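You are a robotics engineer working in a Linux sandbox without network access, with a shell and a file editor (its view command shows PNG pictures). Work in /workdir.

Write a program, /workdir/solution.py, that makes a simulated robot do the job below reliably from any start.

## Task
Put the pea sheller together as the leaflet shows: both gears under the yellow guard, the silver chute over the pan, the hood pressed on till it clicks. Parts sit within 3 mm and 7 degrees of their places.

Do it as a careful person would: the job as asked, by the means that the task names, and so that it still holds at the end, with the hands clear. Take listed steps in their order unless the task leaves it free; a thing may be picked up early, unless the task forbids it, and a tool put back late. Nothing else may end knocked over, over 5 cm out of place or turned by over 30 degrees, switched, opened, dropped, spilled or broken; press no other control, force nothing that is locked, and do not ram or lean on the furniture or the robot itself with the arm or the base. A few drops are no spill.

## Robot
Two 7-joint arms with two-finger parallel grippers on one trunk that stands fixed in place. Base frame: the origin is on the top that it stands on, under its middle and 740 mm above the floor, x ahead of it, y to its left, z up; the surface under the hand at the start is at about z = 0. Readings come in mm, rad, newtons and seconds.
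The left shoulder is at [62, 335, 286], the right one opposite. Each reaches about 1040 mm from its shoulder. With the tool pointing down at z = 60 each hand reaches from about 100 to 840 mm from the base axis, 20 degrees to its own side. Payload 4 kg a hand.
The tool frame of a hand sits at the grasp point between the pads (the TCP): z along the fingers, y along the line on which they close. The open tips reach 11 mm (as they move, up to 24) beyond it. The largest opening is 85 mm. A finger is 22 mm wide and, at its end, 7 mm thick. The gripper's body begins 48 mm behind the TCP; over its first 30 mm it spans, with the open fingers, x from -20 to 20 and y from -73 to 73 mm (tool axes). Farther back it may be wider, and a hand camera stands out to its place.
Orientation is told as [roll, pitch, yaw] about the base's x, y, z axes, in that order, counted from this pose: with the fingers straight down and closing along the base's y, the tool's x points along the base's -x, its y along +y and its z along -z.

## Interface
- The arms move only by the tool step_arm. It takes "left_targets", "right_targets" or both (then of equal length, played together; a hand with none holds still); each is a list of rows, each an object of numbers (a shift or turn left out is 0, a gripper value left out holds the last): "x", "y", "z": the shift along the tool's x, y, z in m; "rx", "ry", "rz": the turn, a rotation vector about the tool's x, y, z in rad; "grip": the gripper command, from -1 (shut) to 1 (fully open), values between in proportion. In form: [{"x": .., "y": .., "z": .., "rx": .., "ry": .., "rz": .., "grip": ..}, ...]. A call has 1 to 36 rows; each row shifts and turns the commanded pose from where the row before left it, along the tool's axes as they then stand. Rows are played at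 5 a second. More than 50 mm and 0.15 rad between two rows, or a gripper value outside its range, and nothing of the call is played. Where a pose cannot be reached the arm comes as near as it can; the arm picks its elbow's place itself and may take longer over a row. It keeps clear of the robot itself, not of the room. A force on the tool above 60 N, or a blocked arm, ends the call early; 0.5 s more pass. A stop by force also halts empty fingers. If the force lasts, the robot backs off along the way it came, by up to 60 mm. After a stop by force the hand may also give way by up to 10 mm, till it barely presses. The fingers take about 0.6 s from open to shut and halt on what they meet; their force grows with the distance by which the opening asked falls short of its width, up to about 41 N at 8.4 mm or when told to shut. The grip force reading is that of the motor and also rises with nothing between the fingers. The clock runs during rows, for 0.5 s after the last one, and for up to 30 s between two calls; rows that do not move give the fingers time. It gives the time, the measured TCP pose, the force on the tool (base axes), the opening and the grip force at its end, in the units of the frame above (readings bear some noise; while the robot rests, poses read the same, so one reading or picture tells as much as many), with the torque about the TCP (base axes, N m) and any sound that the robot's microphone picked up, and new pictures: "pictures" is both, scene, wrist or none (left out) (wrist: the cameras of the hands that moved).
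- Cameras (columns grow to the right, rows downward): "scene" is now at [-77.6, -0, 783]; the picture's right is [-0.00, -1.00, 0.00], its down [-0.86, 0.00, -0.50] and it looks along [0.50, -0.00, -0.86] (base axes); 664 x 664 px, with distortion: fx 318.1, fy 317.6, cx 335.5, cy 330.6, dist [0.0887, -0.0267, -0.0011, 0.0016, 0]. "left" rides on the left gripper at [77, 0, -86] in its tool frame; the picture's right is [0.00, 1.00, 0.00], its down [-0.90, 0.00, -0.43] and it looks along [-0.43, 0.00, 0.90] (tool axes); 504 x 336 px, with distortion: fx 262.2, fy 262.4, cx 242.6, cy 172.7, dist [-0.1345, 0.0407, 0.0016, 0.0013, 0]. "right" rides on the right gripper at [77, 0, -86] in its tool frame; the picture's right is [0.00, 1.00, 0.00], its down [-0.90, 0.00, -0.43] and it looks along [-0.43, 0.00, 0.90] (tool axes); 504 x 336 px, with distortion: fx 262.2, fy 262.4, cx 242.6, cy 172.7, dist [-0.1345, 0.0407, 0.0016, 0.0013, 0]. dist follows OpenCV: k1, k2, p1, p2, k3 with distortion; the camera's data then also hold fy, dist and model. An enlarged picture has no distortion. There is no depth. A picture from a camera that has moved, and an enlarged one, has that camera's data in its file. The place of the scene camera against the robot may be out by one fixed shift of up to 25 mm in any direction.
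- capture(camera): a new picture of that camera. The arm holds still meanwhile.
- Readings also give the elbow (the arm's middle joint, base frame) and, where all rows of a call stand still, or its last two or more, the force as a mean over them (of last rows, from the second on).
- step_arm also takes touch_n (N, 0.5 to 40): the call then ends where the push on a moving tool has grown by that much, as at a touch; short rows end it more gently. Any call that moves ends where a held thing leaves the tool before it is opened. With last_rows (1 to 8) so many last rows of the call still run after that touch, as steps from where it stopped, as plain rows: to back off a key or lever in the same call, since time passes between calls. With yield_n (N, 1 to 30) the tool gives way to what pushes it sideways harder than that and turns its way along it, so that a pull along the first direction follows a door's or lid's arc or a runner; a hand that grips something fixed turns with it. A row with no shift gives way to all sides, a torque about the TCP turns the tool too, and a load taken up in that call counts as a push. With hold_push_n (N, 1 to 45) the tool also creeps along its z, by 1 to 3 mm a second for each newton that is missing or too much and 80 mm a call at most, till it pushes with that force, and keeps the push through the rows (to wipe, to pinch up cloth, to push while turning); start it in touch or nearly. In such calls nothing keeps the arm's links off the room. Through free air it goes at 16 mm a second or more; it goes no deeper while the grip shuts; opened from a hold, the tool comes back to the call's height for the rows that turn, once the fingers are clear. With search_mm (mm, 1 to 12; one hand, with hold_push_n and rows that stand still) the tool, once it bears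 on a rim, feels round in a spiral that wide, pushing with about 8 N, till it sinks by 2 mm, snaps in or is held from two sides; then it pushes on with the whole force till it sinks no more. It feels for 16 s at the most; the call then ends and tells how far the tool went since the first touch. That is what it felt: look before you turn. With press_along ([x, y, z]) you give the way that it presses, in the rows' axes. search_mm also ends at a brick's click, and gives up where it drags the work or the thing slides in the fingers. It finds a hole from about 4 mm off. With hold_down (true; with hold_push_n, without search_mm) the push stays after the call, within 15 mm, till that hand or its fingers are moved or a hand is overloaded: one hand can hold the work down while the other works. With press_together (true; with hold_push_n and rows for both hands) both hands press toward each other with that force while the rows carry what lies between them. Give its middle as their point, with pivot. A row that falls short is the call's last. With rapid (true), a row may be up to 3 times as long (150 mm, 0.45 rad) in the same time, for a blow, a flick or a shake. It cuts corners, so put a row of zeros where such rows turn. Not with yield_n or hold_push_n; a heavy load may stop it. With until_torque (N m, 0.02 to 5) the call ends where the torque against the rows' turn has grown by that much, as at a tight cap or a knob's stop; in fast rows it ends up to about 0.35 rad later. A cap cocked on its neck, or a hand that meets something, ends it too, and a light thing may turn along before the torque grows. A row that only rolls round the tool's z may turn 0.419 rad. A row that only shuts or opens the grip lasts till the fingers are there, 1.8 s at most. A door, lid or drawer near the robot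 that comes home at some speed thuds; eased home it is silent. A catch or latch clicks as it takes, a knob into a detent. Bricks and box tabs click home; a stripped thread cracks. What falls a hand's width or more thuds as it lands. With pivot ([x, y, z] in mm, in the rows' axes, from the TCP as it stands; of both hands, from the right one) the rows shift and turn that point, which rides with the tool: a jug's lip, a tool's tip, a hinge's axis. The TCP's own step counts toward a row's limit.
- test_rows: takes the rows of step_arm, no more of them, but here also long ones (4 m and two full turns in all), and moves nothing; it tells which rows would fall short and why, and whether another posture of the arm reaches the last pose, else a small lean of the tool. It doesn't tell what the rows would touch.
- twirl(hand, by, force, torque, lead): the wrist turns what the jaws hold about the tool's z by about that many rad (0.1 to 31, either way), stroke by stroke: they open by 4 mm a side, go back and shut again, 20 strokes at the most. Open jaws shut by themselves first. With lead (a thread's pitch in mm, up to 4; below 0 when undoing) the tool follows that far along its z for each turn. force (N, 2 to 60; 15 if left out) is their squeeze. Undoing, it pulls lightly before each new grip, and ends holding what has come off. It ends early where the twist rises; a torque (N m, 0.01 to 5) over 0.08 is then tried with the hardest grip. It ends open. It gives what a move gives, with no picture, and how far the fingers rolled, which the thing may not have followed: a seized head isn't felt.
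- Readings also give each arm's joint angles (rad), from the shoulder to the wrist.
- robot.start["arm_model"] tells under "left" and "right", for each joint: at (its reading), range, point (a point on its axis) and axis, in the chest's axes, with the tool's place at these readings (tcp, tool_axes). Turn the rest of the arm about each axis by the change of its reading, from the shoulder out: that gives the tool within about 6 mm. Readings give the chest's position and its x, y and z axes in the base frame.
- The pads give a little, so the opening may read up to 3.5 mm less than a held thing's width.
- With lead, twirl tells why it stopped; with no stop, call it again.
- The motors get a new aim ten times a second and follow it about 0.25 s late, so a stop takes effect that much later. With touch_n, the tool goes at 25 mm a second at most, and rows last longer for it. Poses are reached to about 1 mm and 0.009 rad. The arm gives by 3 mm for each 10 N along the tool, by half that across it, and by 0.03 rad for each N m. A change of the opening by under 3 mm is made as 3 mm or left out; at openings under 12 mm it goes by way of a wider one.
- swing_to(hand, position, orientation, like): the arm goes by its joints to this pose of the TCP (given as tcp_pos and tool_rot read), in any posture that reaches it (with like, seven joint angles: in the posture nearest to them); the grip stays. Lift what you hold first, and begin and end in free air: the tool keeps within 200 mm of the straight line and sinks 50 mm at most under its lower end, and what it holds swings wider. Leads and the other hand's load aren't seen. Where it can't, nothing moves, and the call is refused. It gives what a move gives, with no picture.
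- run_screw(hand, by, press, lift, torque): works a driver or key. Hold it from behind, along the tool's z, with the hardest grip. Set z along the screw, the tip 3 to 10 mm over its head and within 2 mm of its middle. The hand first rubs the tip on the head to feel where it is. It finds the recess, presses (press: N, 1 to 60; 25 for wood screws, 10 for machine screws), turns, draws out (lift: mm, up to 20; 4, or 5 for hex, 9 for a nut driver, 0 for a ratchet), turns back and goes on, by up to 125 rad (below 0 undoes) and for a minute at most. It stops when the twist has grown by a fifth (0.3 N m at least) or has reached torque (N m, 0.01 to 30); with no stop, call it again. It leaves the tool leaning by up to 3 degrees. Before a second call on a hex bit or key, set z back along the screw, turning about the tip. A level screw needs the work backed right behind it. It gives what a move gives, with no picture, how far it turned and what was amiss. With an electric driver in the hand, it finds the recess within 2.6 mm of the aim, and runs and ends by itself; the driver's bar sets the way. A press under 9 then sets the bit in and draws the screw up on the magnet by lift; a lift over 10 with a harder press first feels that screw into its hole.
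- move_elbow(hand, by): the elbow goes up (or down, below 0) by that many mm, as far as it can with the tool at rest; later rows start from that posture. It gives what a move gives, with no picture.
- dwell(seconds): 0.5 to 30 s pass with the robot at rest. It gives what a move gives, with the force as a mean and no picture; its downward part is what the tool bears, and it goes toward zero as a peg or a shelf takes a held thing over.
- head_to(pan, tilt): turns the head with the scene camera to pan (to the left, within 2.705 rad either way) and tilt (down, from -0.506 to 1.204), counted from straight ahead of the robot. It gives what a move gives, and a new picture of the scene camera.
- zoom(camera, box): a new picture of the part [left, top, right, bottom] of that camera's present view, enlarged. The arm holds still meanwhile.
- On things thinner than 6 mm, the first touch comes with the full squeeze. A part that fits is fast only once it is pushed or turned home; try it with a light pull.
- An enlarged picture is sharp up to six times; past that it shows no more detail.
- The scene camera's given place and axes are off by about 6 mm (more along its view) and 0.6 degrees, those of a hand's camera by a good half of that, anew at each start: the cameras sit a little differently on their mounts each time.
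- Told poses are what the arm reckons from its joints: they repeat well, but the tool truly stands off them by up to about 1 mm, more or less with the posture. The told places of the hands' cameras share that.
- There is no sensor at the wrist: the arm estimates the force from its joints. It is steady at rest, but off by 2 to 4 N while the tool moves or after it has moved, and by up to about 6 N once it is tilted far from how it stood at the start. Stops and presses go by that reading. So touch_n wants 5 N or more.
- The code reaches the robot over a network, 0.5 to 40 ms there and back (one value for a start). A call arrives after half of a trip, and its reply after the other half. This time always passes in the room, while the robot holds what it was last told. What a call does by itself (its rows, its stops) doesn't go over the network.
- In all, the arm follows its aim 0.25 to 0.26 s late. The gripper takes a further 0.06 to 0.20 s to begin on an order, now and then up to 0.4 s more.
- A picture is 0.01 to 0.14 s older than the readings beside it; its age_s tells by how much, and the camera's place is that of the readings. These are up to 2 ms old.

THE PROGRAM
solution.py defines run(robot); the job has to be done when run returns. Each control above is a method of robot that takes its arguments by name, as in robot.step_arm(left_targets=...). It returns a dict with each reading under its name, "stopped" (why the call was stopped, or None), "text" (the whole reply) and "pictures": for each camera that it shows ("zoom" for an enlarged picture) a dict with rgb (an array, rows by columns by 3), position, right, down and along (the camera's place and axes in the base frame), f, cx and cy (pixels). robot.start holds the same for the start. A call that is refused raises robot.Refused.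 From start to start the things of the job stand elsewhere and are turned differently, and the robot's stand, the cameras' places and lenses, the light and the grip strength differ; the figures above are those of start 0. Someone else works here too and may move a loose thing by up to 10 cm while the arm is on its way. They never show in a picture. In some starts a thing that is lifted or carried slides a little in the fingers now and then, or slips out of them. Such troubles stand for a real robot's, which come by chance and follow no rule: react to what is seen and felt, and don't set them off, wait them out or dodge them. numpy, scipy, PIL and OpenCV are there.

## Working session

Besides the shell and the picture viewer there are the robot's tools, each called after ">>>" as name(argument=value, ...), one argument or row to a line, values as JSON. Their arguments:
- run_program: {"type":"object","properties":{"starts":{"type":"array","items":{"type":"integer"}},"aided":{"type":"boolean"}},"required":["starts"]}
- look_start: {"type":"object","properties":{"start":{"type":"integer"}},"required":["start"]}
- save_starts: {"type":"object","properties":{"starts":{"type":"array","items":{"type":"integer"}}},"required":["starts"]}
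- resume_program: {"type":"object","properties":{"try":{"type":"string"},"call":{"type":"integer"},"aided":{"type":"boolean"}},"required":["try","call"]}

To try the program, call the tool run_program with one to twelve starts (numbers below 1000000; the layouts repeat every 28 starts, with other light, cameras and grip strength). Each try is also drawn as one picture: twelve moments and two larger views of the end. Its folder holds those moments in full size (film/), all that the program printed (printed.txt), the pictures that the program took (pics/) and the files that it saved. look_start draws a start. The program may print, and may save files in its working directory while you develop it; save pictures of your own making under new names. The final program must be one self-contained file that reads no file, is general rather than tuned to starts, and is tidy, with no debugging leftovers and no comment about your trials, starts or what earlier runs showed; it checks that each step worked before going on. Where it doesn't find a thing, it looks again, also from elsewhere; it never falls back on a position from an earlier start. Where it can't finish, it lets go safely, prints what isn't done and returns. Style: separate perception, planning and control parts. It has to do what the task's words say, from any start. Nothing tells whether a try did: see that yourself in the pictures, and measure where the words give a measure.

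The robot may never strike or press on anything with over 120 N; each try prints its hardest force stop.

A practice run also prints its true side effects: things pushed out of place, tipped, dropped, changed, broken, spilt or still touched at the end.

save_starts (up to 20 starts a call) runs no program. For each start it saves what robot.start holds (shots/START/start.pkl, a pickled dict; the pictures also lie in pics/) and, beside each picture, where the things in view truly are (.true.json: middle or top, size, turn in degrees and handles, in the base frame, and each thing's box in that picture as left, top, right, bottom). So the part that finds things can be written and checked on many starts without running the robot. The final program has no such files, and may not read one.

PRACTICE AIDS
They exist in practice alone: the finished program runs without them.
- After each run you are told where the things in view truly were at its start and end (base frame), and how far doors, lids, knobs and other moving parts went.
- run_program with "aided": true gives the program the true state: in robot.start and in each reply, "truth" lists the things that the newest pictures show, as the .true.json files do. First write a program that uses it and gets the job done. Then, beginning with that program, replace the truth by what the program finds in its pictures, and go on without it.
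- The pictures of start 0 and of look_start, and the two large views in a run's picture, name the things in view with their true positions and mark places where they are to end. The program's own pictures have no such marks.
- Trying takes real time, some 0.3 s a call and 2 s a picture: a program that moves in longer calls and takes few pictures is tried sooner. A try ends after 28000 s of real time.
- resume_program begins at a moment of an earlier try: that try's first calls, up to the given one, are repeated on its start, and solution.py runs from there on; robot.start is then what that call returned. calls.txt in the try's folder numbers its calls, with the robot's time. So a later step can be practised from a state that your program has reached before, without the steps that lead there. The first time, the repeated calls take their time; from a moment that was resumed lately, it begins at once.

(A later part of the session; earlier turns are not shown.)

```bash
cd /workdir; cat src/60_job.py
```

```text
# =============================================================================================
# The job
# =============================================================================================

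class Stuck(Exception):
    """The job can't go on."""


class Mover:
    """Takes the hands from place to place, and notices when that fails."""

    def __init__(self, rig, planner):
        self.rig, self.planner = rig, planner
        self.fall = None        # where a part was last lost from the fingers

    def check_load(self, arm):
        if arm.load and (arm.emptied or arm.width < arm.load.width - 4.2):
            name, arm.load, self.fall = arm.load.kind.name, None, arm.tool[:3, 3]
            raise Setback(f'the {name} slipped out of the fingers')

    def follow(self, arm, path, stride=47):
        arrived = self.rig.travel(arm, path, stride)
        if self.rig.blocked:
            self.planner.leeway = -12
        self.check_load(arm)
        if not arrived:
            raise Setback(f'the {arm.name} hand fell short of where it was sent')

    def try_going(self, arm, goals):
        """Go to the first of these poses to which there is a way; that pose, or None."""
        for goal in goals:
            path = self.planner.route(arm, goal)
            if path:
                self.follow(arm, path)
                return goal
        return None

    def go(self, arm, *goals):
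        """Go to one of these poses, if need be by way of home; that pose."""
        goal = self.try_going(arm, goals)
        if goal is None and not arm.at_home:
            self.park(arm)
            goal = self.try_going(arm, goals)
        if goal is None:
            raise Setback(f'the {arm.name} hand has no clear way')
        return goal

    def park(self, arm):
        if arm.at_home:
            return
        path = self.planner.way_home(arm)
        if not path:
            raise Setback(f'the {arm.name} hand has no clear way home')
        self.follow(arm, path)
        self.rig.swing(arm, arm.home, arm.ready)
        self.check_load(arm)
        if not arm.at_home and self.try_going(arm, [arm.home]) is None:
            raise Setback(f'the {arm.name} arm could not swing home')

    def clear_way_for(self, arm):
        for other in self.rig.arms:
            if other is not arm:
                self.park(other)

    def set_out(self, arm, path, opening):
        """Follow a path with the jaws at an opening. Where they have no room to move, the hand rises first."""
        self.clear_way_for(arm)
        if any(self.planner.hand_clearance(arm.tool, width, self.planner.bench.bodies()) < 3
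               for width in np.linspace(arm.width, opening, 4)):
            self.follow(arm, path[:1])
        self.rig.open_to(arm, opening)
        self.follow(arm, path)


class Scout:
    """Finds out where things are, and keeps the bench's record of them true."""

    def __init__(self, mover, cameras, bench):
        self.mover, self.planner, self.arms = mover, mover.planner, mover.rig.arms
        self.cameras, self.bench = cameras, bench
        self.calibrated = []
        self.mirages = []       # the kind and the place of each sighting that a closer look disproved
        self.lots = np.random.default_rng(0)

    def in_reach(self, points):
        reach = np.min([np.linalg.norm(points[:, :2] - arm.chain.shoulder[:2], axis=1) for arm in self.arms], axis=0)
        return (reach < 1080) & (points[:, 0] > -80)

    def overview(self):
        for arm in self.arms:
            self.mover.park(arm)
        return self.cameras.overview()

    def first_views(self):
        """The table as the head sees it, and then as each hand does from high above."""
        yield self.overview()
        for arm in self.arms:
            self.mover.clear_way_for(arm)
            ahead = np.array([450, .3 * arm.chain.shoulder[1], 0])
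            if self.mover.try_going(arm, self.planner.lookouts(arm, ahead, 520, [(1.6, 0), (.4, 0)])) is not None:
                yield self.cameras.all_round(arm)

    def find_frame(self):
        for view in self.first_views():
            self.find_leaflet(view)
            for frame in discover(view, {FRAME: 1}, lambda kind, points: self.in_reach(points)):
                self.bench.frame = Body(FRAME.shape, planar(*frame.pose[:2, 3], yaw_of(frame.pose)))
                self.bench.ground += footprint(self.bench.frame)
                return True
        raise Setback('the frame is not in sight')

    def find_leaflet(self, view):
        at = discover_leaflet(view, self.in_reach)
        if at is not None:
            self.bench.loose = [thing for thing in self.bench.loose if thing.kind is not LEAFLET]
            self.bench.loose.append(Thing(LEAFLET.shape, planar(*at[:2, 3], yaw_of(at)), 8, LEAFLET))

    def circle(self, arm, body, height, distance):
        """Take a hand round a body, halting at up to four sides; each time, the point at which its camera aims."""
        self.mover.clear_way_for(arm)
        for bearing, tilt in ((.5, 0), (1.6, .3), (2.7, -.2), (3.8, .1)):
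            bearings = itertools.product((bearing, bearing - .35, bearing + .35), (tilt, tilt - .3, tilt + .3))
            middle = np.r_[body.pose[:2, 3], height]
            if self.mover.try_going(arm, self.planner.lookouts(arm, middle, distance, bearings)) is not None:
                yield middle

    def calibrate(self, arm):
        """Look at the frame from all sides, to learn where it is and how the hand's camera sits on its mount."""
        frame, views = self.bench.frame, []
        for middle in self.circle(arm, frame, 72, 290):
            views.append(self.cameras.close_up(arm, [middle], 135, but=frame))
            if not self.calibrated and len(views) == 1:
                seen = locate_near(views[0], FRAME, frame.pose, 50)
                if seen.score < SURE:
                    views.clear()
                    continue
                correction = planar(*seen.pose[:2, 3], yaw_of(seen.pose)) @ inverse(frame.pose)
                for body in self.bench.bodies():
                    body.pose = correction @ body.pose
        spread = (2, 2, .3, .002, .002, .003) if self.calibrated else (6, 6, .3, .002, .002, .03)
        at, error, score = calibrate(views, frame.pose, spread) if len(views) > 1 else (None, None, 0)
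        if score < SURE:
            raise Setback(f"the {arm.name} hand's camera could not be checked against the frame")
        self.cameras.errors[arm.name] = self.cameras.errors[arm.name] @ error
        if not self.calibrated:
            frame.pose = at
        arm.correct((frame.pose - at)[:3, 3])
        self.calibrated.append(arm)
        return True

    def correct_overview(self, view):
        """Correct the scene camera's pose by where it shows the frame."""
        frame = self.bench.frame.pose
        view.hiders += self.bench.seated
        seen = locate_near(view, FRAME, frame, 50)
        if seen.score > SURE - .15:
            error = inverse(view.camera) @ frame @ inverse(seen.pose) @ view.camera
            self.cameras.errors['scene'] = self.cameras.errors['scene'] @ error
            view.camera = view.camera @ error
        view.hiders.append(Body(FRAME.shape, frame, 2))

    def take_stock(self, view):
        """Check the known things against a view, and look in it for those that are missing."""
        fixed, things, claims = view.hiders, list(self.bench.loose), []
        for thing in things:
            view.hiders = fixed + [other for other in things if other is not thing]
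            level = thing.kind is not LEAFLET and not thing.astray
            seen = level and refine(view, thing.shape, thing.pose, lying_spread(thing.kind), 3)
            if seen and seen.shown > .6:
                self.bench.loose.remove(thing)
                if seen.score > SURE - .08:
                    claims.append((thing.kind, replace(seen, pose=thing.pose, score=seen.score + .08)))
        view.hiders = fixed + [Body(thing.shape, thing.pose, max(4, thing.blur)) for thing in self.bench.loose]
        for kinds in ((REST,), PARTS):
            self.look_for(view, kinds, claims=[claim for claim in claims if claim[0] in kinds])

    def look_for(self, view, kinds, **options):
        """Enter in the record the missing things of these kinds that a view shows on the table."""
        def allowed(kind, points):
            fooled = sum(np.linalg.norm(points[:, :2] - spot[:2], axis=1) < 25
                         for other, spot in self.mirages if other is kind)
            return (fooled < 2) & self.in_reach(points) & ~self.bench.on_board(points)
        for thing in discover(view, {kind: self.bench.missing(kind) for kind in kinds}, allowed, **options):
            self.bench.add(thing.kind, thing.pose)

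    def survey(self):
        view = self.overview()
        self.correct_overview(view)
        self.find_leaflet(view)
        self.take_stock(view)
        return view

    def search(self, view, kinds, looks):
        """Find the missing parts of these kinds, lying in any way: in an overview, and then with the hands'
        cameras, first at hidden places and where one fell."""
        grid = np.stack(np.meshgrid(np.arange(0, 1060, 30.), np.arange(-600, 500, 30.), 20.), axis=-1).reshape(-1, 3)
        grid = grid[self.in_reach(grid) & (self.bench.within_table(grid) > -110)]
        grid = grid[[min(body.clearance(point[None]) for body in view.hiders) > 0 for point in grid]]
        need = np.where(view.shows(grid), .1, 1)
        if self.mover.fall is not None:
            need *= .05 + np.exp(-np.sum((grid - self.mover.fall)[:, :2] ** 2, axis=1) / 220 ** 2)
        for looks_left in range(looks, -1, -1):
            self.look_for(view, kinds, anyhow=True)
            if not any(self.bench.missing(kind) for kind in kinds):
                return
            if looks_left:
                arm, seen = self.go_looking(grid, need)
                need[seen] *= .15
                view = self.cameras.all_round(arm)
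                view.hiders += [self.bench.frame, *self.bench.seated]
                self.take_stock(view)
        self.mirages.clear()

    def go_looking(self, grid, need):
        """Take a hand to where it sees the most of the points that need a look; the arm, and those points."""
        options, bodies = [], self.bench.bodies() + [Body(HEAD_POST, np.eye(4))] + [arm.foot for arm in self.arms]
        for arm, target in itertools.product(self.arms, thinned(grid[need > .5 * need.max()], 12)):
            for tool in self.planner.lookouts(arm, target, 330, [(.4, 0), (1.6, 0), (3.1, 0), (3.1, .6)]):
                local = apply(inverse(tool @ arm.mount), grid)
                seen = np.all(np.abs(local[:, :2]) < local[:, 2:] * (.75, .45), axis=1) & (local[:, 2] < 520)
                if self.planner.strain(arm, tool) < np.inf and seen.any():
                    seen[seen] = in_sight(grid[seen], apply(tool, arm.mount[:3, 3]), bodies)
                    options.append((need[seen].sum(), arm, tool, seen))
        for _, arm, tool, seen in sorted(options, key=lambda option: -option[0]):
            self.mover.clear_way_for(arm)
            if self.mover.try_going(arm, [tool]) is not None:
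                return arm, seen
        raise Setback('there is nowhere left to look from')

    def look_closely(self, arm, thing):
        """Find a thing exactly, from a hand that stands before it."""
        kind = thing.kind
        view = self.cameras.close_up(arm, apply(thing.pose, kind.shape.verts), 24, but=thing)
        if thing.astray:
            seen = locate(view, kind.shape, [thing.pose], 5, (2, 2, 1, .02, .02, .02))
        else:
            seen = locate_afresh(view, kind, thing.pose)
        if seen.score < SURE - .15 * thing.astray:
            self.doubt(arm, thing)
            raise Setback(f'the {kind.name} is not where it was seen')
        thing.pose = right_way_round(view, kind, seen).pose

    def check_grip(self, arm, also=()):
        """See how the part sits in the fingers; the view in which that was seen, with some other points."""
        load = arm.load
        view = self.cameras.close_up(arm, np.vstack([apply(arm.held().pose, load.kind.shape.verts), *also]), 14)
        seen = locate_held(view, load.kind, arm.tool, load.grip)
        if seen.score < SURE - .1:
            raise Setback(f'the {load.kind.name} is not seen in the fingers')
        load.grip = inverse(arm.tool) @ seen.pose
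        view.hiders.append(arm.held())
        return view

    def check_aim(self, arm, step):
        """See the held part and its seat in one picture, and correct the arm's reckoning by it."""
        frame = self.bench.frame
        seat = apply(frame.pose, step.seat)
        view = self.check_grip(arm, [seat + 45 * way for way in (X, -X, Y, -Y)])
        view.hiders.remove(frame)
        seen = refine(view, FRAME.shape, frame.pose, (1.5, 1.5, .4, .002, .002, .003), 2.6)
        if seen.shown > .1 and seen.score > SURE * ramp(seen.shown, .05, .3):
            arm.correct(seat - apply(seen.pose, step.seat))

    def face(self, arm, points, but=None):
        """Take a hand to where its camera sees the most of these points."""
        bodies, bearings = self.bench.bodies(but), itertools.product(np.arange(8) * np.pi / 4, (0, .35, -.35))
        tools = self.planner.lookouts(arm, points.mean(0), 230, bearings)
        self.mover.clear_way_for(arm)
        self.mover.go(arm, *sorted(tools, key=lambda at: -in_sight(points, apply(at, arm.mount[:3, 3]), bodies).sum()))

    def inspect(self, thing):
        """Find a thing and its neighbours exactly, with whichever hand gets a view of them."""
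        for arm in sorted(self.arms, key=lambda arm: abs(np.linalg.norm(thing.centre - arm.chain.shoulder) - 600)):
            try:
                self.face(arm, apply(thing.pose, thinned(thing.shape.points, 150)), but=thing)
            except Setback:
                continue
            self.look_closely(arm, thing)
            view = self.cameras.close_up(arm, [thing.centre], ELBOW_ROOM)
            for other in self.bench.loose:
                near = 0 < np.linalg.norm(other.centre - thing.centre) < ELBOW_ROOM
                if near and other.kind is not LEAFLET and not other.astray:
                    view.hiders.remove(other)
                    seen = locate_near(view, other.kind, other.pose, 10)
                    other.pose = seen.pose if seen.score > CLEAR else other.pose
                    view.hiders.append(other)
            return

    def check_seat(self, arm, step):
        """Whether a part that was felt to go home is seen in its seat: from where the hand is, from a better place,
        or at last from all sides. One that is caught elsewhere counts as loose again."""
        seat, shape = self.bench.seat(step), step.kind.shape
        for from_here in (True, False):
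            if not from_here:
                self.face(arm, apply(seat, thinned(shape.points, 150)))
            seen = locate_seated(self.cameras.close_up(arm, apply(seat, shape.verts), 20), step.kind, seat)
< truncated lines 299-344 >
...RE and self.bench.holds(step, home.pose)):
            return
        seen = net.haul([home.pose])
        if seen.score > SURE + .1 and not self.bench.holds(step, seen.pose):
            self.bench.unseat(step, seen.pose)
        elif seen.score < SURE - .1:
            self.bench.seated.remove(self.bench.sitter(step))

    def track_down(self, kind):
        """Find a missing part about the frame or, failing that, anywhere on the table."""
        self.hunt(self.lots.choice(self.arms), self.bench.frame, [kind])
        if self.bench.missing(kind):
            self.search(self.survey(), [kind], 10)


class Job:
    """Handles the parts, step by step."""

    def __init__(self, robot):
        self.rig = Rig(robot)
        self.arms = self.rig.arms
        self.bench = Bench(self.arms)
        self.planner = Planner(self.arms, self.bench, self.rig.reaches)
        self.mover = Mover(self.rig, self.planner)
        self.scout = Scout(self.mover, Cameras(self.rig, self.bench), self.bench)
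        self.checked_fall = None

    def busy_arm(self):
        """The arm that is away from home, if one is."""
        return min(self.arms, key=lambda arm: arm.at_home)

    def approach(self, plan, things):
        """Bring a hand before one of these things and find it exactly; how 'plan' goes on from there, if at all."""
        for _ in range(4):
            transfer = plan(things)
            if transfer is None:
                return None
            arm, things = transfer.arm, [transfer.thing]
            self.mover.set_out(arm, transfer.path, transfer.opening)
            self.scout.look_closely(arm, transfer.thing)
            transfer = plan(things)
            if transfer and transfer.arm is arm and len(transfer.path) == 1:
                return transfer
        return None

    def pick(self, transfer):
        arm, thing, grasp = transfer.arm, transfer.thing, transfer.grasp
        tool, width = thing.pose @ grasp.closing, grasp.pinch.width
        self.rig.open_to(arm, transfer.opening)
        self.mover.follow(arm, [backed(tool, LOOK_BACK - 15)], 30)
        if not self.rig.feel(arm, tool, 5, 8):
            self.give_up(transfer, f'the fingers touched something at the {thing.kind.name}')
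        self.rig.set_jaws(arm, max(width - thing.kind.squeeze, .3))
        if not width - 4 < arm.width < width + 2.5:
            self.give_up(transfer, f'the fingers did not close on the {thing.kind.name}')
        self.bench.take(thing)
        arm.load = Load(thing.kind, inverse(grasp.held), width)
        self.mover.follow(arm, [shifted(arm.tool, shift) for shift in transfer.lift], 10)

    def give_up(self, transfer, reason):
        """Draw back from a grasp that has failed."""
        arm, thing = transfer.arm, transfer.thing
        self.rig.open_to(arm, transfer.opening)
        self.rig.travel(arm, [backed(thing.pose @ transfer.grasp.closing, LOOK_BACK)], 15)
        self.scout.doubt(arm, thing)
        raise Setback(reason)

    def release(self, arm, spare, *retreat):
        """Open by that much, and go through these poses."""
        self.rig.set_jaws(arm, arm.load.width + spare)
        arm.load = None
        self.rig.travel(arm, list(retreat), 20)

    def lay_down(self, arm, spot):
        kind = arm.load.kind
        self.bench.taken.append(Thing(kind.shape, spot.rest, kind=kind))
        self.mover.go(arm, shifted(spot.release @ inverse(arm.load.grip), 25 * Z))
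        with contextlib.suppress(Setback):
            self.scout.check_grip(arm)
        tool = spot.release @ inverse(arm.load.grip)
        if angle_between(tool, arm.tool) < .5 and height_of(tool, arm.load.width) > -5:
            self.mover.follow(arm, [shifted(tool, 15 * Z)], 20)
        lowest = min(apply(arm.held().pose, kind.shape.verts)[:, 2].min() + 1, height_of(arm.tool, arm.load.width) - 1)
        self.rig.feel(arm, shifted(arm.tool, -Z * lowest), 3, 7)
        self.mover.check_load(arm)
        self.release(arm, 20, backed(arm.tool, 30), shifted(backed(arm.tool, 30), 35 * Z))
        self.bench.add(kind, spot.rest)

    def put_back(self, arm):
        """Lay down what the hand holds, wherever there is room."""
        spot = self.planner.way_down(arm)
        if not spot:
            self.mover.park(arm)
            spot = self.planner.way_down(arm)
        if not spot:
            raise Setback(f'there is no room to lay the {arm.load.kind.name} down')
        self.lay_down(arm, spot)

    def line_up(self, arm, step):
        """Hold the part right over its seat; the tool's pose when the part is seated."""
        hover = Z * (step.mouth + HOVER - step.seat[2])
        for _ in range(5):
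            self.scout.check_aim(arm, step)
            held = inverse(arm.load.grip)
            target = min(self.planner.seat_poses(step), key=lambda at: angle_between(at @ held, arm.tool))
            if step.kind in (CRANK, PLAIN):
                roll = rotvec_of((target @ held)[:3, :3] @ arm.tool[:3, :3].T) @ target[:3, 0]
                target = target @ pose(rotation=turn(-X * roll))
            tool = target @ held
            if not self.planner.can_seat(arm, step, target, held, arm.load.width, 0):
                raise Setback(f'the {step.kind.name} sits badly in the fingers')
            if gap_between(shifted(tool, hover), arm.tool) < 5 and angle_between(tool, arm.tool) < .07:
                return tool
            self.mover.go(arm, shifted(tool, hover))
        raise Setback(f"the {step.kind.name} won't keep still in the fingers")

    def lower(self, arm, step, tool):
        """Lower the part by feel; whether it got straight down to its seat. At a throat the aim is corrected by
        what the tool stands off it. A part that only grazed a chamfer goes on at the second try."""
        def short():
            self.mover.check_load(arm)
            return arm.tool[2, 3] - tool[2, 3] - step.drop > 2.5

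        def within(distance):
            return np.linalg.norm((arm.tool - tool)[:2, 3]) < distance
        bottom = shifted(tool, Z * (step.drop or -1))
        if step.throat and self.rig.feel(arm, shifted(tool, Z * (step.throat + 7)), 3.5, 11):
            bottom = shifted(bottom, (arm.aim - arm.tool)[:3, 3] * (1, 1, 0))
            self.rig.feel(arm, shifted(bottom, Z * (step.throat + 4)), 3.5, 11)
        if not self.rig.feel(arm, bottom, 3.5, 11) and short():
            self.rig.feel(arm, bottom, 3.5, 11)
        for _ in range(2):
            if short() and within(2.5) and not step.drop:
                self.rig.probe(arm)
        return not short() and within(4.5)

    def insert(self, arm, step, target):
        depth = step.mouth - step.seat[2]
        self.mover.go(arm, shifted(target @ inverse(arm.load.grip), Z * (depth + HOVER)))
        for offset in ((0, 0), (0, 0), (1.2, 0), (-1.2, 0)):
            tool = shifted(self.line_up(arm, step), self.bench.frame.pose[:3, :2] @ offset)
            self.mover.follow(arm, [shifted(tool, Z * (depth + 4))], 8)
            if self.lower(arm, step, tool):
                return self.release(arm, 8, shifted(arm.tool, 15 * Z), shifted(arm.tool, max(depth + 35, 60) * Z))
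            self.mover.follow(arm, [shifted(arm.tool, Z * (depth + HOVER - (arm.tool - tool)[2, 3]))], 10)
        raise Setback(f"the {step.kind.name} doesn't go down into its seat")

    def seat(self, step, transfer):
        self.rig.heard = ''
        self.insert(transfer.arm, step, transfer.target)
        if not self.scout.check_seat(transfer.arm, step):
            raise Setback(f'the {step.kind.name} is not seen in its seat')

    def clear_round(self, thing):
        """Take a neighbour out of the way of a thing; whether there was one to take."""
        neighbours = [other for other in self.bench.loose if other is not thing and other.kind in PARTS
                      and np.linalg.norm(other.centre - thing.centre) < ELBOW_ROOM + other.shape.radius / 2]
        transfer = self.approach(functools.partial(self.planner.clearing, thing), neighbours)
        if transfer:
            self.pick(transfer)
            self.lay_down(transfer.arm, transfer.laying)
        return bool(transfer)

    def drag(self, thing):
        """Bear on a thing with the shut fingertips and draw it into the open; whether there was a way to try."""
        move = self.planner.dragging(thing)
        if not move:
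            return False
        arm = move.arm
        self.mover.set_out(arm, move.path, 0)
        self.mover.follow(arm, [move.tool], 10)
        if not self.rig.feel(arm, shifted(move.tool, -Z * (FINGER_GAP + 8)), 2, 7):
            self.rig.play(arm, [shifted(arm.tool, -2.5 * Z)])
            self.rig.feel(arm, shifted(arm.aim, move.stroke), 5, 18)
            thing.pose = shifted(thing.pose, (arm.tool - move.tool)[:3, 3] * (1, 1, 0))
        self.mover.follow(arm, [shifted(arm.tool, Z * (move.tool - arm.tool)[2, 3]), move.path[-1]], 10)
        self.scout.inspect(thing)
        return True

    def tip_out(self, thing):
        """If a thing lies in the pan: take the pan, tip it out over the table and put it back."""
        if not self.bench.in_pan(thing):
            return False
        step = STEPS[0]
        self.bench.take(thing)
        self.bench.unseat(step, self.bench.seat(step))
        transfer = self.approach(self.planner.slanted, self.bench.known(PAN))
        if not transfer:
            raise Setback('there is no way to take the pan out')
        arm = transfer.arm
        self.pick(transfer)
        path, course = self.planner.pouring(arm) or (None, None)
        if path:
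            self.mover.follow(arm, path + course[1:])
            self.rig.call('dwell', seconds=1)
            self.mover.fall = self.checked_fall = arm.tool[:3, 3]
            self.mover.follow(arm, course[-2::-1])
        self.seat(step, transfer)
        return True

    def free(self, thing):
        """Do something about a thing that no grasp fits."""
        remedies = (self.tip_out, self.drag, self.clear_round) if thing.astray else (self.clear_round, self.drag)
        if not any(remedy(thing) for remedy in remedies):
            self.scout.doubt(self.busy_arm(), thing)
            raise Setback(f'there is no way to take the {thing.kind.name}')

    def place(self, step):
        """Take a part to its seat, or make it easier to take; whether it is then seated."""
        if self.bench.missing(step.kind):
            self.scout.track_down(step.kind)
        if self.bench.sitter(step):
            return True
        known, plan = self.bench.known(step.kind), functools.partial(self.planner.transfer, step)
        if not known:
            raise Setback(f'no {step.kind.name} is to be found')
        things = [thing for thing in known if self.bench.on_board(thing.centre)] or known
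        transfer = self.approach(plan, things)
        if not transfer:
            self.scout.inspect(things[0])
            transfer = self.approach(plan, things)
        if not transfer:
            self.free(things[0])
            return False
        self.pick(transfer)
        if transfer.laying:
            self.lay_down(transfer.arm, transfer.laying)
            return False
        self.seat(step, transfer)
        return True

    def press_home(self, step):
        """Press on the hood's handle with shut fingertips, harder and harder, until it clicks."""
        arm, frame = self.busy_arm(), self.bench.frame.pose
        top = apply(frame, step.seat + Z * (HOOD.shape.hi[2] + tip_reach(0)))
        tools = [pose(top + 25 * Z, frame[:3, :3] @ turn(Z * k * np.pi / 2) @ TOOL_DOWN) for k in range(4)]
        self.rig.set_jaws(arm, 0)
        above = self.mover.go(arm, *sorted(tools, key=lambda tool: abs(spin_between(arm.tool, tool))))
        self.rig.feel(arm, shifted(above, -28 * Z), 3, 6)
        if abs(arm.tool[2, 3] - top[2]) < 4:
            for newtons in (15, 25, 35, 45):
                if not self.rig.heard_click():
                    self.rig.press(arm, newtons)
            if not self.rig.heard_click():
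                self.rig.play(arm, between(arm.aim, shifted(arm.aim, -4.5 * Z), 1))
        self.rig.travel(arm, [shifted(arm.tool, 85 * Z)], 15)
        self.rig.set_jaws(arm, 50)
        if not self.rig.heard_click():
            self.bench.unseat(step, self.bench.seat(step))
            raise Setback('the hood did not click')

    def attempt(self, step):
        """Make one move toward doing a step, or an earlier one that has come undone; whether all these are done."""
        undone = [other for other in STEPS[:STEPS.index(step) + 1] if not self.bench.sitter(other)]
        if undone and not (self.place(undone[0]) and len(undone) == 1):
            return False
        if step.kind is HOOD and not self.rig.heard_click():
            self.press_home(step)
        return True

    def recover(self):
        for arm in self.arms:
            if arm.load:
                self.put_back(arm)
        fall, frame = self.mover.fall, self.bench.frame
        if fall is not self.checked_fall and np.linalg.norm((fall - frame.pose[:3, 3])[:2]) < 220:
            self.checked_fall = fall
            self.scout.hunt(self.busy_arm(), frame, self.bench.lost())
        if self.scout.calibrated:
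            self.scout.survey()

    def persist(self, tries, action, *arguments):
        """Repeat an action until it says that it is done, recovering from setbacks."""
        trouble = None
        for _ in range(tries):
            try:
                if trouble:
                    self.recover()
                trouble = None
                if action(*arguments):
                    return
            except Setback as setback:
                print(f'Setback: {setback}.')
                trouble = setback
        raise Stuck(trouble or 'it takes too many moves')

    def prepare(self):
        self.persist(2, self.scout.find_frame)
        for arm in self.arms:
            self.persist(3, self.scout.calibrate, arm)
        with contextlib.suppress(Setback):
            self.scout.search(self.scout.survey(), PARTS, 4)

    def fit(self, step):
        self.persist(12, self.attempt, step)

    def wind_up(self):
        """Lay down whatever is still held, and take the hands away."""
        for arm in sorted(self.arms, key=lambda arm: arm.at_home):
            for _ in range(3):
                with contextlib.suppress(Setback):
                    if arm.load:
                        self.put_back(arm)
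                    self.mover.park(arm)


def run(robot):
    job = Job(robot)
    try:
        job.prepare()
        for step in STEPS:
            job.fit(step)
        print('The pea sheller is put together, and its hood has clicked.')
    except Stuck as trouble:
        undone = [step.kind.name for step in STEPS if not job.bench.sitter(step)]
        print(f'Stopped, as {trouble}. Not in place:', ', '.join(undone))
    job.wind_up()
```

```bash
cd /workdir; sed -n 220,365p runs/044_start309/log.txt | cut -c1-220; cat runs/044_start309/printed.txt | tail
```

```text
 373.0 #227    lower pressure block True [0.04 0.49 4.63]
 373.0 #227 release 
 375.4 #229    travel left True to [436.27 -30.08 226.2 ] off [-0.6  0.3 -0.1] 0.3 w 26.5
 375.4 #230    locate_seated pressure block 0.93 shown 0.76 at [436.5  -29.47 136.82]  off [ 0.08 -0.28 -0.59]
 375.4 #230 fit ==== 9 hull chute
 375.4 #231    test: right hand would fall short: row 3, 4, 5, 6, 7, 8, 9, 10, 11, 12 (row 3: the arm would meet the other arm; short by 141.0 mm and 0.227 rad; no clear p
 379.3 #233    travel left True to [409.06  89.73 521.97] off [0.2  0.69 0.53] 0.4 w 26.5
 379.3 #233 swing left [ 0.63  0.1   0.04  1.1  -0.01  1.65  1.57]
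 381.5 #234    swing [ 0.16  0.09  0.07  1.11 -0.01  1.65  1.58]
 388.4 #236    travel right True to [ 28.51 129.49 117.23] off [ 0.4   0.49 -0.23] 0.2 w 78.0
 388.4 #237    locate_afresh hull chute 0.93 shown 1.00 at [ 28.5  127.4   17.75]  moved 2.1 turned 0
 388.4 #238 pick right hull chute final=True pinch 0 lean 0 skew 0.0 open 78
 389.6 #239    travel right True to [ 28.52 127.41 102.23] off [ 0.39 -0.14 -0.43] 0.2 w 78.0
 393.2 #240    feel True off [0.59 0.66 0.07] F [-1.5  0.3  2. ]
 395.6 #242    travel right True to [ 29.11 127.98  52.3 ] off [ 0.8 -0.1  0.3] 0.1 w 55.9
 395.6 #242    pick width 55.9/56 q [ 1.42  0.72 -0.33  1.78  0.33  0.69 -1.46]
 400.9 #244    travel right True to [390.46  25.04 188.68] off [ 0.15 -0.76 -0.28] 0.2 w 55.9
 400.9 #245    locate_held hull chute 0.90 shown 0.93 at [390.35  24.89 179.04]  slid [-1.62  0.28 -0.15] [ 0.01 -3.45 -0.02]
 400.9 #245    refine frame 0.56 [-0.01 -0.46  0.26] [-0.03  0.01 -0.1 ]
 403.1 #246    travel right True to [390.74  25.05 178.58] off [-0.43  0.23 -0.08] 0.3 w 55.9
 405.8 #247    feel True off [-0.33  0.03  0.52] F [-2.2  0.6  0.3]
 406.7 #248    feel True off [0.59 0.05 0.42] F [-2.6  0.1  0.2]
 408.6 #249    STOP stopped in row 7 (right hand): the force on the tool changed by as much as was asked; the commanded pose now lies on the row's line, as far along as the tool got [('right_force', [-2.2, 1.0, -0.3])]
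 408.6 #249    EXTRA {'stopped in row 7 (right hand)': "the force on the tool changed by as much as was asked; the commanded pose now lies on the row's line, as far along as the tool got"}
 408.6 #249    feel False off [ 0.69  0.45 13.82] F [-2.2  1.  -0.3]
 409.8 #250    STOP stopped in row 4 (right hand): the force on the tool changed by as much as was asked; the commanded pose now lies on the row's line, as far along as the tool got [('right_force', [-1.1, 0.0, -1.5])]
 409.8 #250    EXTRA {'stopped in row 4 (right hand)': "the force on the tool changed by as much as was asked; the commanded pose now lies on the row's line, as far along as the tool got"}
 409.8 #250    feel False off [ 0.39  0.95 12.52] F [-1.1  0.  -1.5]
 414.1 #251    STOP stopped in row 5 (right hand): it sank and bears again, or is held from two sides; the commanded pose is now the measured one [('right_force', [-2.1, 1.4, 0.5])]
 414.1 #251    EXTRA {'the right tool went since the first touch': [-1.1, -0.1, -9.2], 'stopped in row 5 (right hand)': 'it sank and bears again, or is held from two sides; the commanded pose is now the measured one'}
 414.1 #251    probe at [390.11  25.48 116.  ]
 414.1 #251    lower hull chute True [-0.63  0.43  2.42]
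 414.1 #251 release 
 417.0 #253    travel right True to [390.11  25.48 212.  ] off [ 0.  -0.2 -0.1] 0.0 w 64.7
 417.0 #254    locate_seated hull chute 0.93 shown 0.88 at [389.77  26.18 106.82]  off [-0.7   1.07  2.63]
 417.0 #254 fit ==== 10 feed chute
 417.0 #255    test: left hand would fall short: row 2, 3, 4, 5, 6, 7, 8, 9 (row 2: the arm would meet the other arm; short by 16.0 mm and 0.0 rad; no clear posture reache
 426.2 #257    travel right True to [409.26 -89.32 521.99] off [ 1.05 -0.1   0.21] 0.2 w 64.7
 426.2 #257 swing right [ 0.28  0.12 -0.39  1.08  0.06  1.66  1.52]
 427.9 #258    swing [ 0.09  0.1  -0.01  1.1   0.    1.65  1.57]
 433.8 #260    travel left True to [  65.94 -156.06  126.31] off [ 0.92 -0.73 -0.91] 0.2 w 78.8
 433.8 #261    locate_afresh feed chute 0.89 shown 1.00 at [  62.86 -174.41   22.8 ]  moved 1.3 turned 0
 433.8 #262    test: left hand would fall short: row 3 (row 3: the arm would meet the other arm; short by 97.0 mm and 0.0 rad; another posture of the arm reaches the last 
 433.8 #263    test: left hand would fall short: row 3 (row 3: the arm would meet the other arm; short by 216.0 mm and 0.0 rad; another posture of the arm reaches the last
 433.8 #265    test: left hand would fall short: row 3 (row 3: the arm would meet the other arm; short by 97.0 mm and 0.0 rad; another posture of the arm reaches the last 
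 433.8 #266    test: left hand would fall short: row 3 (row 3: the arm would meet the other arm; short by 216.0 mm and 0.0 rad; another posture of the arm reaches the last
 441.1 #268    travel left True to [  62.89 -174.27  126.23] off [ 0.38 -1.32 -0.13] 0.3 w 78.8
 441.1 #269    locate_afresh feed chute 0.78 shown 1.00 at [  62.24 -174.85   22.8 ]  moved 0.8 turned 0
 441.1 #270 pick left feed chute final=True pinch 0 lean 0 skew 0.0 open 78
 442.7 #271    travel left True to [  62.27 -174.7   111.23] off [ 0.9  -0.48 -0.53] 0.2 w 78.8
 446.3 #272    feel True off [ 0.4  -0.88 -0.43] F [-0.9 -1.6  1.1]
 448.8 #274    travel left True to [  62.87 -175.58   60.7 ] off [ 0.7 -0.4 -0.4] 0.2 w 55.9
 448.8 #274    pick width 55.9/56 q [ 1.81  0.77  0.41  1.63 -0.39  0.82 -2.63]
 450.1 #276    STOP stopped in row 5 (left hand): the held thing left the tool; the commanded pose is now the measured one [('left_force', [-0.7, -0.9, -0.2])]
 450.1 #276    EXTRA {'stopped in row 5 (left hand)': 'the held thing left the tool; the commanded pose is now the measured one'}
 450.1 #276    travel left False to [390.43 -83.47 197.58] off [-326.76  -92.22   10.62] 10.7 w 46.8
 450.1 #276 PRINT Setback: the feed chute slipped out of the fingers.
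 450.1 #276 recover 
 450.1 #276 survey 
 457.2 #278    travel left True to [409.06  89.73 521.97] off [ 0.3   0.09 -0.07] 0.1 w 46.8
 457.2 #278 swing left [ 0.74  0.1   0.17  1.1  -0.02  1.65  1.59]
 459.7 #279    swing [ 0.12  0.1   0.02  1.1  -0.01  1.65  1.57]
 459.7 #283    overview None
 459.7 #283    locate_near frame 0.75 shown 0.70 at [390.16 -54.09  74.41]  moved 0.8
 459.7 #283    discover_leaflet [626.43 313.    -0.02] 0.07 
 459.7 #283    discover missing {}
 459.7 #283    discover missing {} feed chute [  51. -222.   23.] ;
 470.2 #286    travel left True to [  51.03 -202.07  126.31] off [-0.26  0.59 -1.51] 0.2 w 78.8
 470.2 #287    locate_afresh feed chute 0.82 shown 1.00 at [  50.7 -221.6   22.8]  moved 0.4 turned 0
 470.2 #288 pick left feed chute final=False pinch 0 lean 11 skew 0.0 open 78
 472.2 #289    travel left True to [  50.86 -204.62  111.58] off [ 0.01  0.73 -0.78] 0.2 w 78.8
 475.7 #290    feel True off [-0.25  0.84 -0.56] F [-0.1 -0.4  0.2]
 478.2 #292    travel left True to [  50.87 -218.08   62.4 ] off [ 0.   0.7 -0.3] 0.0 w 55.9
 478.2 #292    pick width 55.9/56 q [ 1.22  0.82 -0.6   1.67  0.73  0.68  2.54]
 478.2 #292 lay_down 
 481.2 #294    travel left True to [175.   -72.32  62.96] off [-0.13  0.84 -0.96] 0.3 w 55.9
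 481.2 #295    locate_held feed chute 0.78 shown 0.92 at [174.95 -75.33  48.62]  slid [-1.96  0.22 -1.45] [-0.42 -1.14 -0.25]
 483.5 #296    travel left True to [175.03 -71.39  51.24] off [ 0.13  0.11 -0.34] 0.2 w 55.9
 485.2 #297    feel True off [0.4  0.4  2.41] F [-1.2  1.6  7.6]
 485.2 #297 release 
 488.1 #299    travel left True to [175.66 -65.63 102.34] off [-0.4   0.35 -0.64] 0.0 w 75.9
 489.7 #301    travel left True to [175.   -74.85 126.23] off [-0.63 -0.43 -0.93] 0.2 w 75.9
 489.7 #302    locate_afresh feed chute 0.80 shown 1.00 at [175.42 -74.56  22.8 ]  moved 0.6 turned 0
 496.2 #305    travel left True to [175.42 -74.41 126.23] off [-0.06 -0.47 -1.73] 0.3 w 75.9
 496.2 #306    locate_afresh feed chute 0.81 shown 1.00 at [175.57 -73.41  22.8 ]  moved 1.2 turned 0
 496.2 #307 pick left feed chute final=True pinch 0 lean 0 skew 0.0 open 78
 497.8 #308    travel left True to [175.57 -73.26 111.23] off [ 0.1   0.18 -1.13] 0.1 w 75.9
 501.3 #309    feel True off [-0.2   0.58 -1.33] F [0.4 0.1 0.4]
 503.8 #311    travel left True to [175.37 -72.78  59.9 ] off [ 0.1 -0.2 -0.9] 0.0 w 55.9
 503.8 #311    pick width 55.9/56 q [ 1.26  0.62 -0.04  1.93  0.04  0.59  0.25]
 507.0 #313    travel left True to [390.43 -83.47 197.58] off [ 0.04 -0.62 -0.48] 0.1 w 55.9
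 507.0 #314    locate_held feed chute 0.78 shown 0.78 at [390.91 -85.32 185.67]  slid [ 1.05 -0.41 -2.  ] [-0.07 -0.09 -0.07]
 507.0 #314    refine frame 0.58 [ 0.44  0.05 -0.13] [ 0.02 -0.02  0.04]
 509.6 #315    travel left True to [389.98 -82.36 185.58] off [-0.07 -0.84 -0.58] 0.2 w 55.9
 512.3 #316    feel True off [-0.27 -0.54 -0.58] F [-0.5 -0.2  0. ]
 513.2 #317    feel True off [ 0.   -0.01 -0.28] F [-0.6 -1.4 -1. ]
 515.2 #318    feel True off [-0.1  -0.51  1.12] F [-1.  -0.4  2.4]
 515.2 #318    lower feed chute True [ 0.13 -0.04  0.12]
 515.2 #318 release 
 518.0 #320    travel left True to [390.11 -82.4  216.7 ] off [-0.2 -0.1 -0.2] 0.1 w 64.7
 518.0 #321    locate_seated feed chute 0.85 shown 0.92 at [390.69 -83.92 108.11]  off [ 0.24 -0.31 -1.04]
 518.0 #321 fit ==== 11 gear guard
 518.0 #322    test: right hand would fall short: row 2, 3, 4, 5, 6, 7, 8, 9 (row 2: the arm would meet the other arm; short by 442.0 mm and 0.349 rad; another posture of 
 521.5 #324    travel left True to [409.06  89.73 521.97] off [ 0.85 -0.23 -0.07] 0.3 w 64.7
 521.5 #324 swing left [ 0.57  0.1  -0.04  1.09  0.01  1.66  1.57]
 523.5 #325    swing [ 0.13  0.1   0.03  1.1  -0.    1.66  1.57]
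 526.9 #326    travel right True to [196.93  30.58 163.84] off [ 0.08 -0.3  -0.74] 0.3 w 64.7
 526.9 #327    locate_afresh gear guard 0.93 shown 1.00 at [197.41  29.31  37.35]  moved 1.4 turned 179
 526.9 #328 pick right gear guard final=True pinch 0 lean 0 skew 0.0 open 64
 528.3 #329    travel right True to [197.41  29.31 148.84] off [-0.4  -0.13 -1.04] 0.2 w 64.7
 531.9 #330    feel True off [ 0.2  -0.93 -0.64] F [-1.2  1.1  0.6]
 534.6 #332    travel right True to [197.71  28.88  98.4 ] off [-0.3 -0.3 -0.7] 0.2 w 42.1
 534.6 #332    pick width 42.1/41.7 q [ 0.88  0.53 -0.45  2.    0.35  0.68  0.48]
 539.8 #334    travel right True to [318.71 -29.18 228.15] off [ 0.4  -0.14 -0.45] 0.2 w 42.1
 539.8 #335    locate_held gear guard 0.91 shown 0.92 at [319.18 -28.82 187.82]  slid [-0.18 -0.6   3.39] [ 0.15 -0.19  0.05]
 539.8 #335    refine frame 0.49 [-0.06 -0.37  0.1 ] [ 0.02 -0.02 -0.04]
 541.8 #336    travel right True to [318.62 -29.58 221.54] off [0.26 0.81 0.16] 0.2 w 42.1
 546.5 #337    feel True off [0.86 0.31 1.36] F [-0.9  1.1  5.1]
 546.5 #337    lower gear guard True [0.86 0.31 0.36]
 546.5 #337 release 
 550.3 #339    travel right True to [319.49 -29.27 252.9 ] off [-0.1  0.2 -0.1] 0.1 w 50.4
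 550.3 #340    locate_seated gear guard 0.85 shown 0.51 at [319.25 -29.22 110.09]  off [ 0.5  -0.08  0.43]
 550.3 #340 fit ==== 12 hood
 555.5 #343    travel right True to [788.23 -15.99 118.53] off [0.46 0.12 0.17] 0.2 w 66.3
 555.5 #344    locate_afresh hood 0.61 shown 1.00 at [853.08 -20.15  15.5 ]  moved 7.6 turned 0
 555.5 #345 pick right hood final=True pinch 1 lean 33 skew 0.0 open 66
 556.9 #346    travel right True to [803.88 -17.25 105.95] off [-0.09 -0.52 -0.45] 0.3 w 66.0
 560.4 #347    feel True off [ 0.03  0.08 -0.05] F [-2.1 -2.2 -0.1]
 562.8 #349    travel right True to [844.79 -19.57  68.3 ] off [-0.2 -0.4 -0.6] 0.0 w 43.9
 562.8 #349    pick width 43.9/44 q [ 0.51  1.23  0.11  0.66  0.28  0.78 -0.71]
 567.8 #351    travel right True to [390.36 -37.66 204.44] off [-0.28 -0.41 -1.34] 0.2 w 43.9
 567.8 #352    locate_held hood 0.86 shown 0.82 at [390.28 -28.91 172.8 ]  slid [-0.39  0.09  3.03] [ 0.52  2.6  -0.32]
 567.8 #352    refine frame 0.00 [ 0.92 -0.06  0.02] [-0.    0.   -0.14]
 569.2 #353    travel right True to [389.97 -36.9  197.59] off [-1.08 -0.57 -1.19] 0.2 w 43.9
 570.5 #354    feel True off [0.42 0.53 0.01] F [ 0.5  0.4 -0.4]
 570.5 #354    lower hood True [ 0.42  0.53 -0.99]
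 570.5 #354 release 
 573.0 #356    travel right True to [390.39 -36.37 245.1 ] off [-0.1  0.3 -0.6] 0.1 w 52.5
 573.0 #357    locate_seated hood 0.76 shown 0.81 at [390.68 -29.41 156.38]  off [ 0.28 -0.22  0.98]
 573.0 #357 press_home 
 576.6 #360    travel right True to [390.35 -29.23 219.9 ] off [-0.46 -0.04 -0.1 ] 0.2 w 0.0
 579.3 #361    STOP stopped in row 10 (right hand): the force on the tool changed by as much as was asked; the commanded pose now lies on the row's line, as far along as the tool got [('right_force', [-0.9, -0.4, 1.3])]
 579.3 #361    EXTRA {'stopped in row 10 (right hand)': "the force on the tool changed by as much as was asked; the commanded pose now lies on the row's line, as far along as the tool got"}
 579.3 #361    feel False off [ 0.14 -0.24  3.1 ] F [-0.9 -0.4  1.3]
 582.3 #362    press (15,) at [390.79 -28.97 194.7 ] F [-2.9 -4.4 15.9]
 585.2 #363    EXTRA {'heard': 'snap'}
```

```bash
cd /workdir; sed -n 290,352p src/60_job.py; grep -n "def holds" -A22 src/40_planning.py; grep -n "def locate_seated" -A22 src/30_perception.py
```

```text
    def check_seat(self, arm, step):
        """Whether a part that was felt to go home is seen in its seat: from where the hand is, from a better place,
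        or at last from all sides. One that is caught elsewhere counts as loose again."""
        seat, shape = self.bench.seat(step), step.kind.shape
        for from_here in (True, False):
            if not from_here:
                self.face(arm, apply(seat, thinned(shape.points, 150)))
            seen = locate_seated(self.cameras.close_up(arm, apply(seat, shape.verts), 20), step.kind, seat)
            if self.bench.holds(step, seen.pose, 3.5) and seen.score > SURE - .08:
                self.bench.fill(step)
                return True
        if seen.score > SURE + .15:
            self.bench.add(step.kind, seen.pose, astray=True)
        else:
            self.hunt(arm, self.bench.frame, [step.kind])
        return bool(self.bench.sitter(step))

    def doubt(self, arm, thing):
        """Forget a thing that wasn't as it was seen. If it lay astray, or has misled before, look all round there."""
        again = any(kind is thing.kind and np.linalg.norm(spot - thing.centre) < 25 for kind, spot in self.mirages)
        self.bench.loose.remove(thing)
        self.mirages.append((thing.kind, thing.centre))
        if again or thing.astray:
            self.hunt(arm, thing, [thing.kind])

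    def hunt(self, arm, body, kinds):
        """Look from all sides for missing parts of these kinds, lying in any way round where a body is or was, and
        then whether the parts that only stand in a low rim have been knocked out of it."""
        centre, height = np.r_[body.pose[:2, 3], 72], 95 if body is self.bench.frame else body.centre[2]
        views = [self.cameras.in_detail(arm, middle, 140) for middle in self.circle(arm, body, height, 310)]
        if len(views) < 2:
            return
        for kind in kinds:
            self.fish(Dragnet(views, kind, centre, self.bench.bodies(), self.lots))
        for step in STEPS:
            thing = self.bench.sitter(step)
            if thing and step.kind in (PAN, GUARD):
                self.recheck(Dragnet(views, step.kind, centre, self.bench.bodies(thing), self.lots), step)

    def fish(self, net):
        """Enter in the record what a dragnet finds, which may have dropped into a seat or be caught above it."""
        steps = [step for step in STEPS if step.kind is net.kind and not self.bench.sitter(step)]
        seen = net.haul([shifted(self.bench.seat(step), Z * height) for step in steps for height in range(0, 65, 4)])
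        if seen.score > SURE + .05:
            filled = [step for step in steps if self.bench.holds(step, seen.pose)]
            if filled:
                self.bench.fill(filled[0])
            else:
                self.bench.add(net.kind, seen.pose, astray=not net.kind.lies_flat(seen.pose))

    def recheck(self, net, step):
        """Take a part off the record of seated ones if the views plainly show it elsewhere, or its seat empty."""
        home = net.fitted(step.kind.shape, self.bench.seat(step))
        if home.shown < .25 or (home.score > SURE and self.bench.holds(step, home.pose)):
            return
        seen = net.haul([home.pose])
        if seen.score > SURE + .1 and not self.bench.holds(step, seen.pose):
            self.bench.unseat(step, seen.pose)
        elif seen.score < SURE - .1:
            self.bench.seated.remove(self.bench.sitter(step))

    def track_down(self, kind):
170:    def holds(self, step, at, slack=2.8):
171-        """Whether a step's part counts as seated at a pose. A roller may have rolled any way."""
172-        off, middle = inverse(self.seat(step)) @ at, step.kind.shape.middle
173-        if step.kind in (CRANK, PLAIN):
174-            askew = np.arccos(np.clip(off[0, 0], -1, 1))
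175-        else:
176-            askew = min(angle_between(off, twin) for twin in step.kind.twins)
177-        return askew < .1 and np.linalg.norm(apply(off, middle) - middle) < slack
178-
179-    def fill(self, step):
180-        self.seated.append(Thing(step.kind.shape, self.seat(step), kind=step.kind))
181-
182-    def unseat(self, step, at):
183-        self.seated.remove(self.sitter(step))
184-        self.add(step.kind, at, astray=True)
185-
186-    def in_pan(self, thing):
187-        local = apply(inverse(self.seat(STEPS[0])), thing.centre)
188-        return bool(self.sitter(STEPS[0])) and np.all((local > PAN.shape.lo) & (local < PAN.shape.hi))
189-
190-    def on_board(self, points):
191-        local, board = apply(inverse(self.frame.pose), points), FRAME.shape
192-        return np.all((local[..., :2] > board.lo[:2]) & (local[..., :2] < board.hi[:2]), axis=-1)
514:def locate_seated(view, kind, seat):
515-    """Look for a part at its seat or, if it isn't plainly there, caught above it. A crank may still be swinging."""
516-    shape = PLAIN.shape if kind is CRANK else kind.shape
517-    spread = np.array([1, 1, 1, .02, .02, .02])
518-    home = refine(view, shape, seat, spread, 2)
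519-    caught = locate(view, shape, [shifted(seat, Z * height) for height in range(4, 65, 4)], 3, spread)
520-    if home.score < CLEAR and shape is not PLAIN.shape:
521-        caught = max(caught, locate(view, shape, cocked_poses(shape, seat), 3, 2 * spread), key=score_of)
522-    return caught if caught.score > home.score + .15 else home
523-
524-
525-@functools.cache
526-def aspects(shape):
527-    """Directions all round a shape and, for each, what shows from there: points on edges, the edges' directions,
528-    and points in the shape's own colour. The points count from its middle."""
529-    heights, angles = np.linspace(-.995, .995, 200), 2.4 * np.arange(200)
530-    directions = np.c_[np.c_[np.cos(angles), np.sin(angles)] * np.sqrt(1 - heights ** 2)[:, None], heights]
531-    table = []
532-    for eye in shape.middle + 280 * directions:
533-        (points, tangents), (skin, paints) = shape.edges_seen(eye, 400), shape.skin_seen(eye, 100)
534-        skin = np.vstack([skin[paints == shape.paint], shape.middle])
535-        table.append([rows[np.linspace(0, len(rows) - 1, count).astype(int)]
536-                      for rows, count in ((points - shape.middle, 72), (tangents, 72), (skin - shape.middle, 24))])
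```

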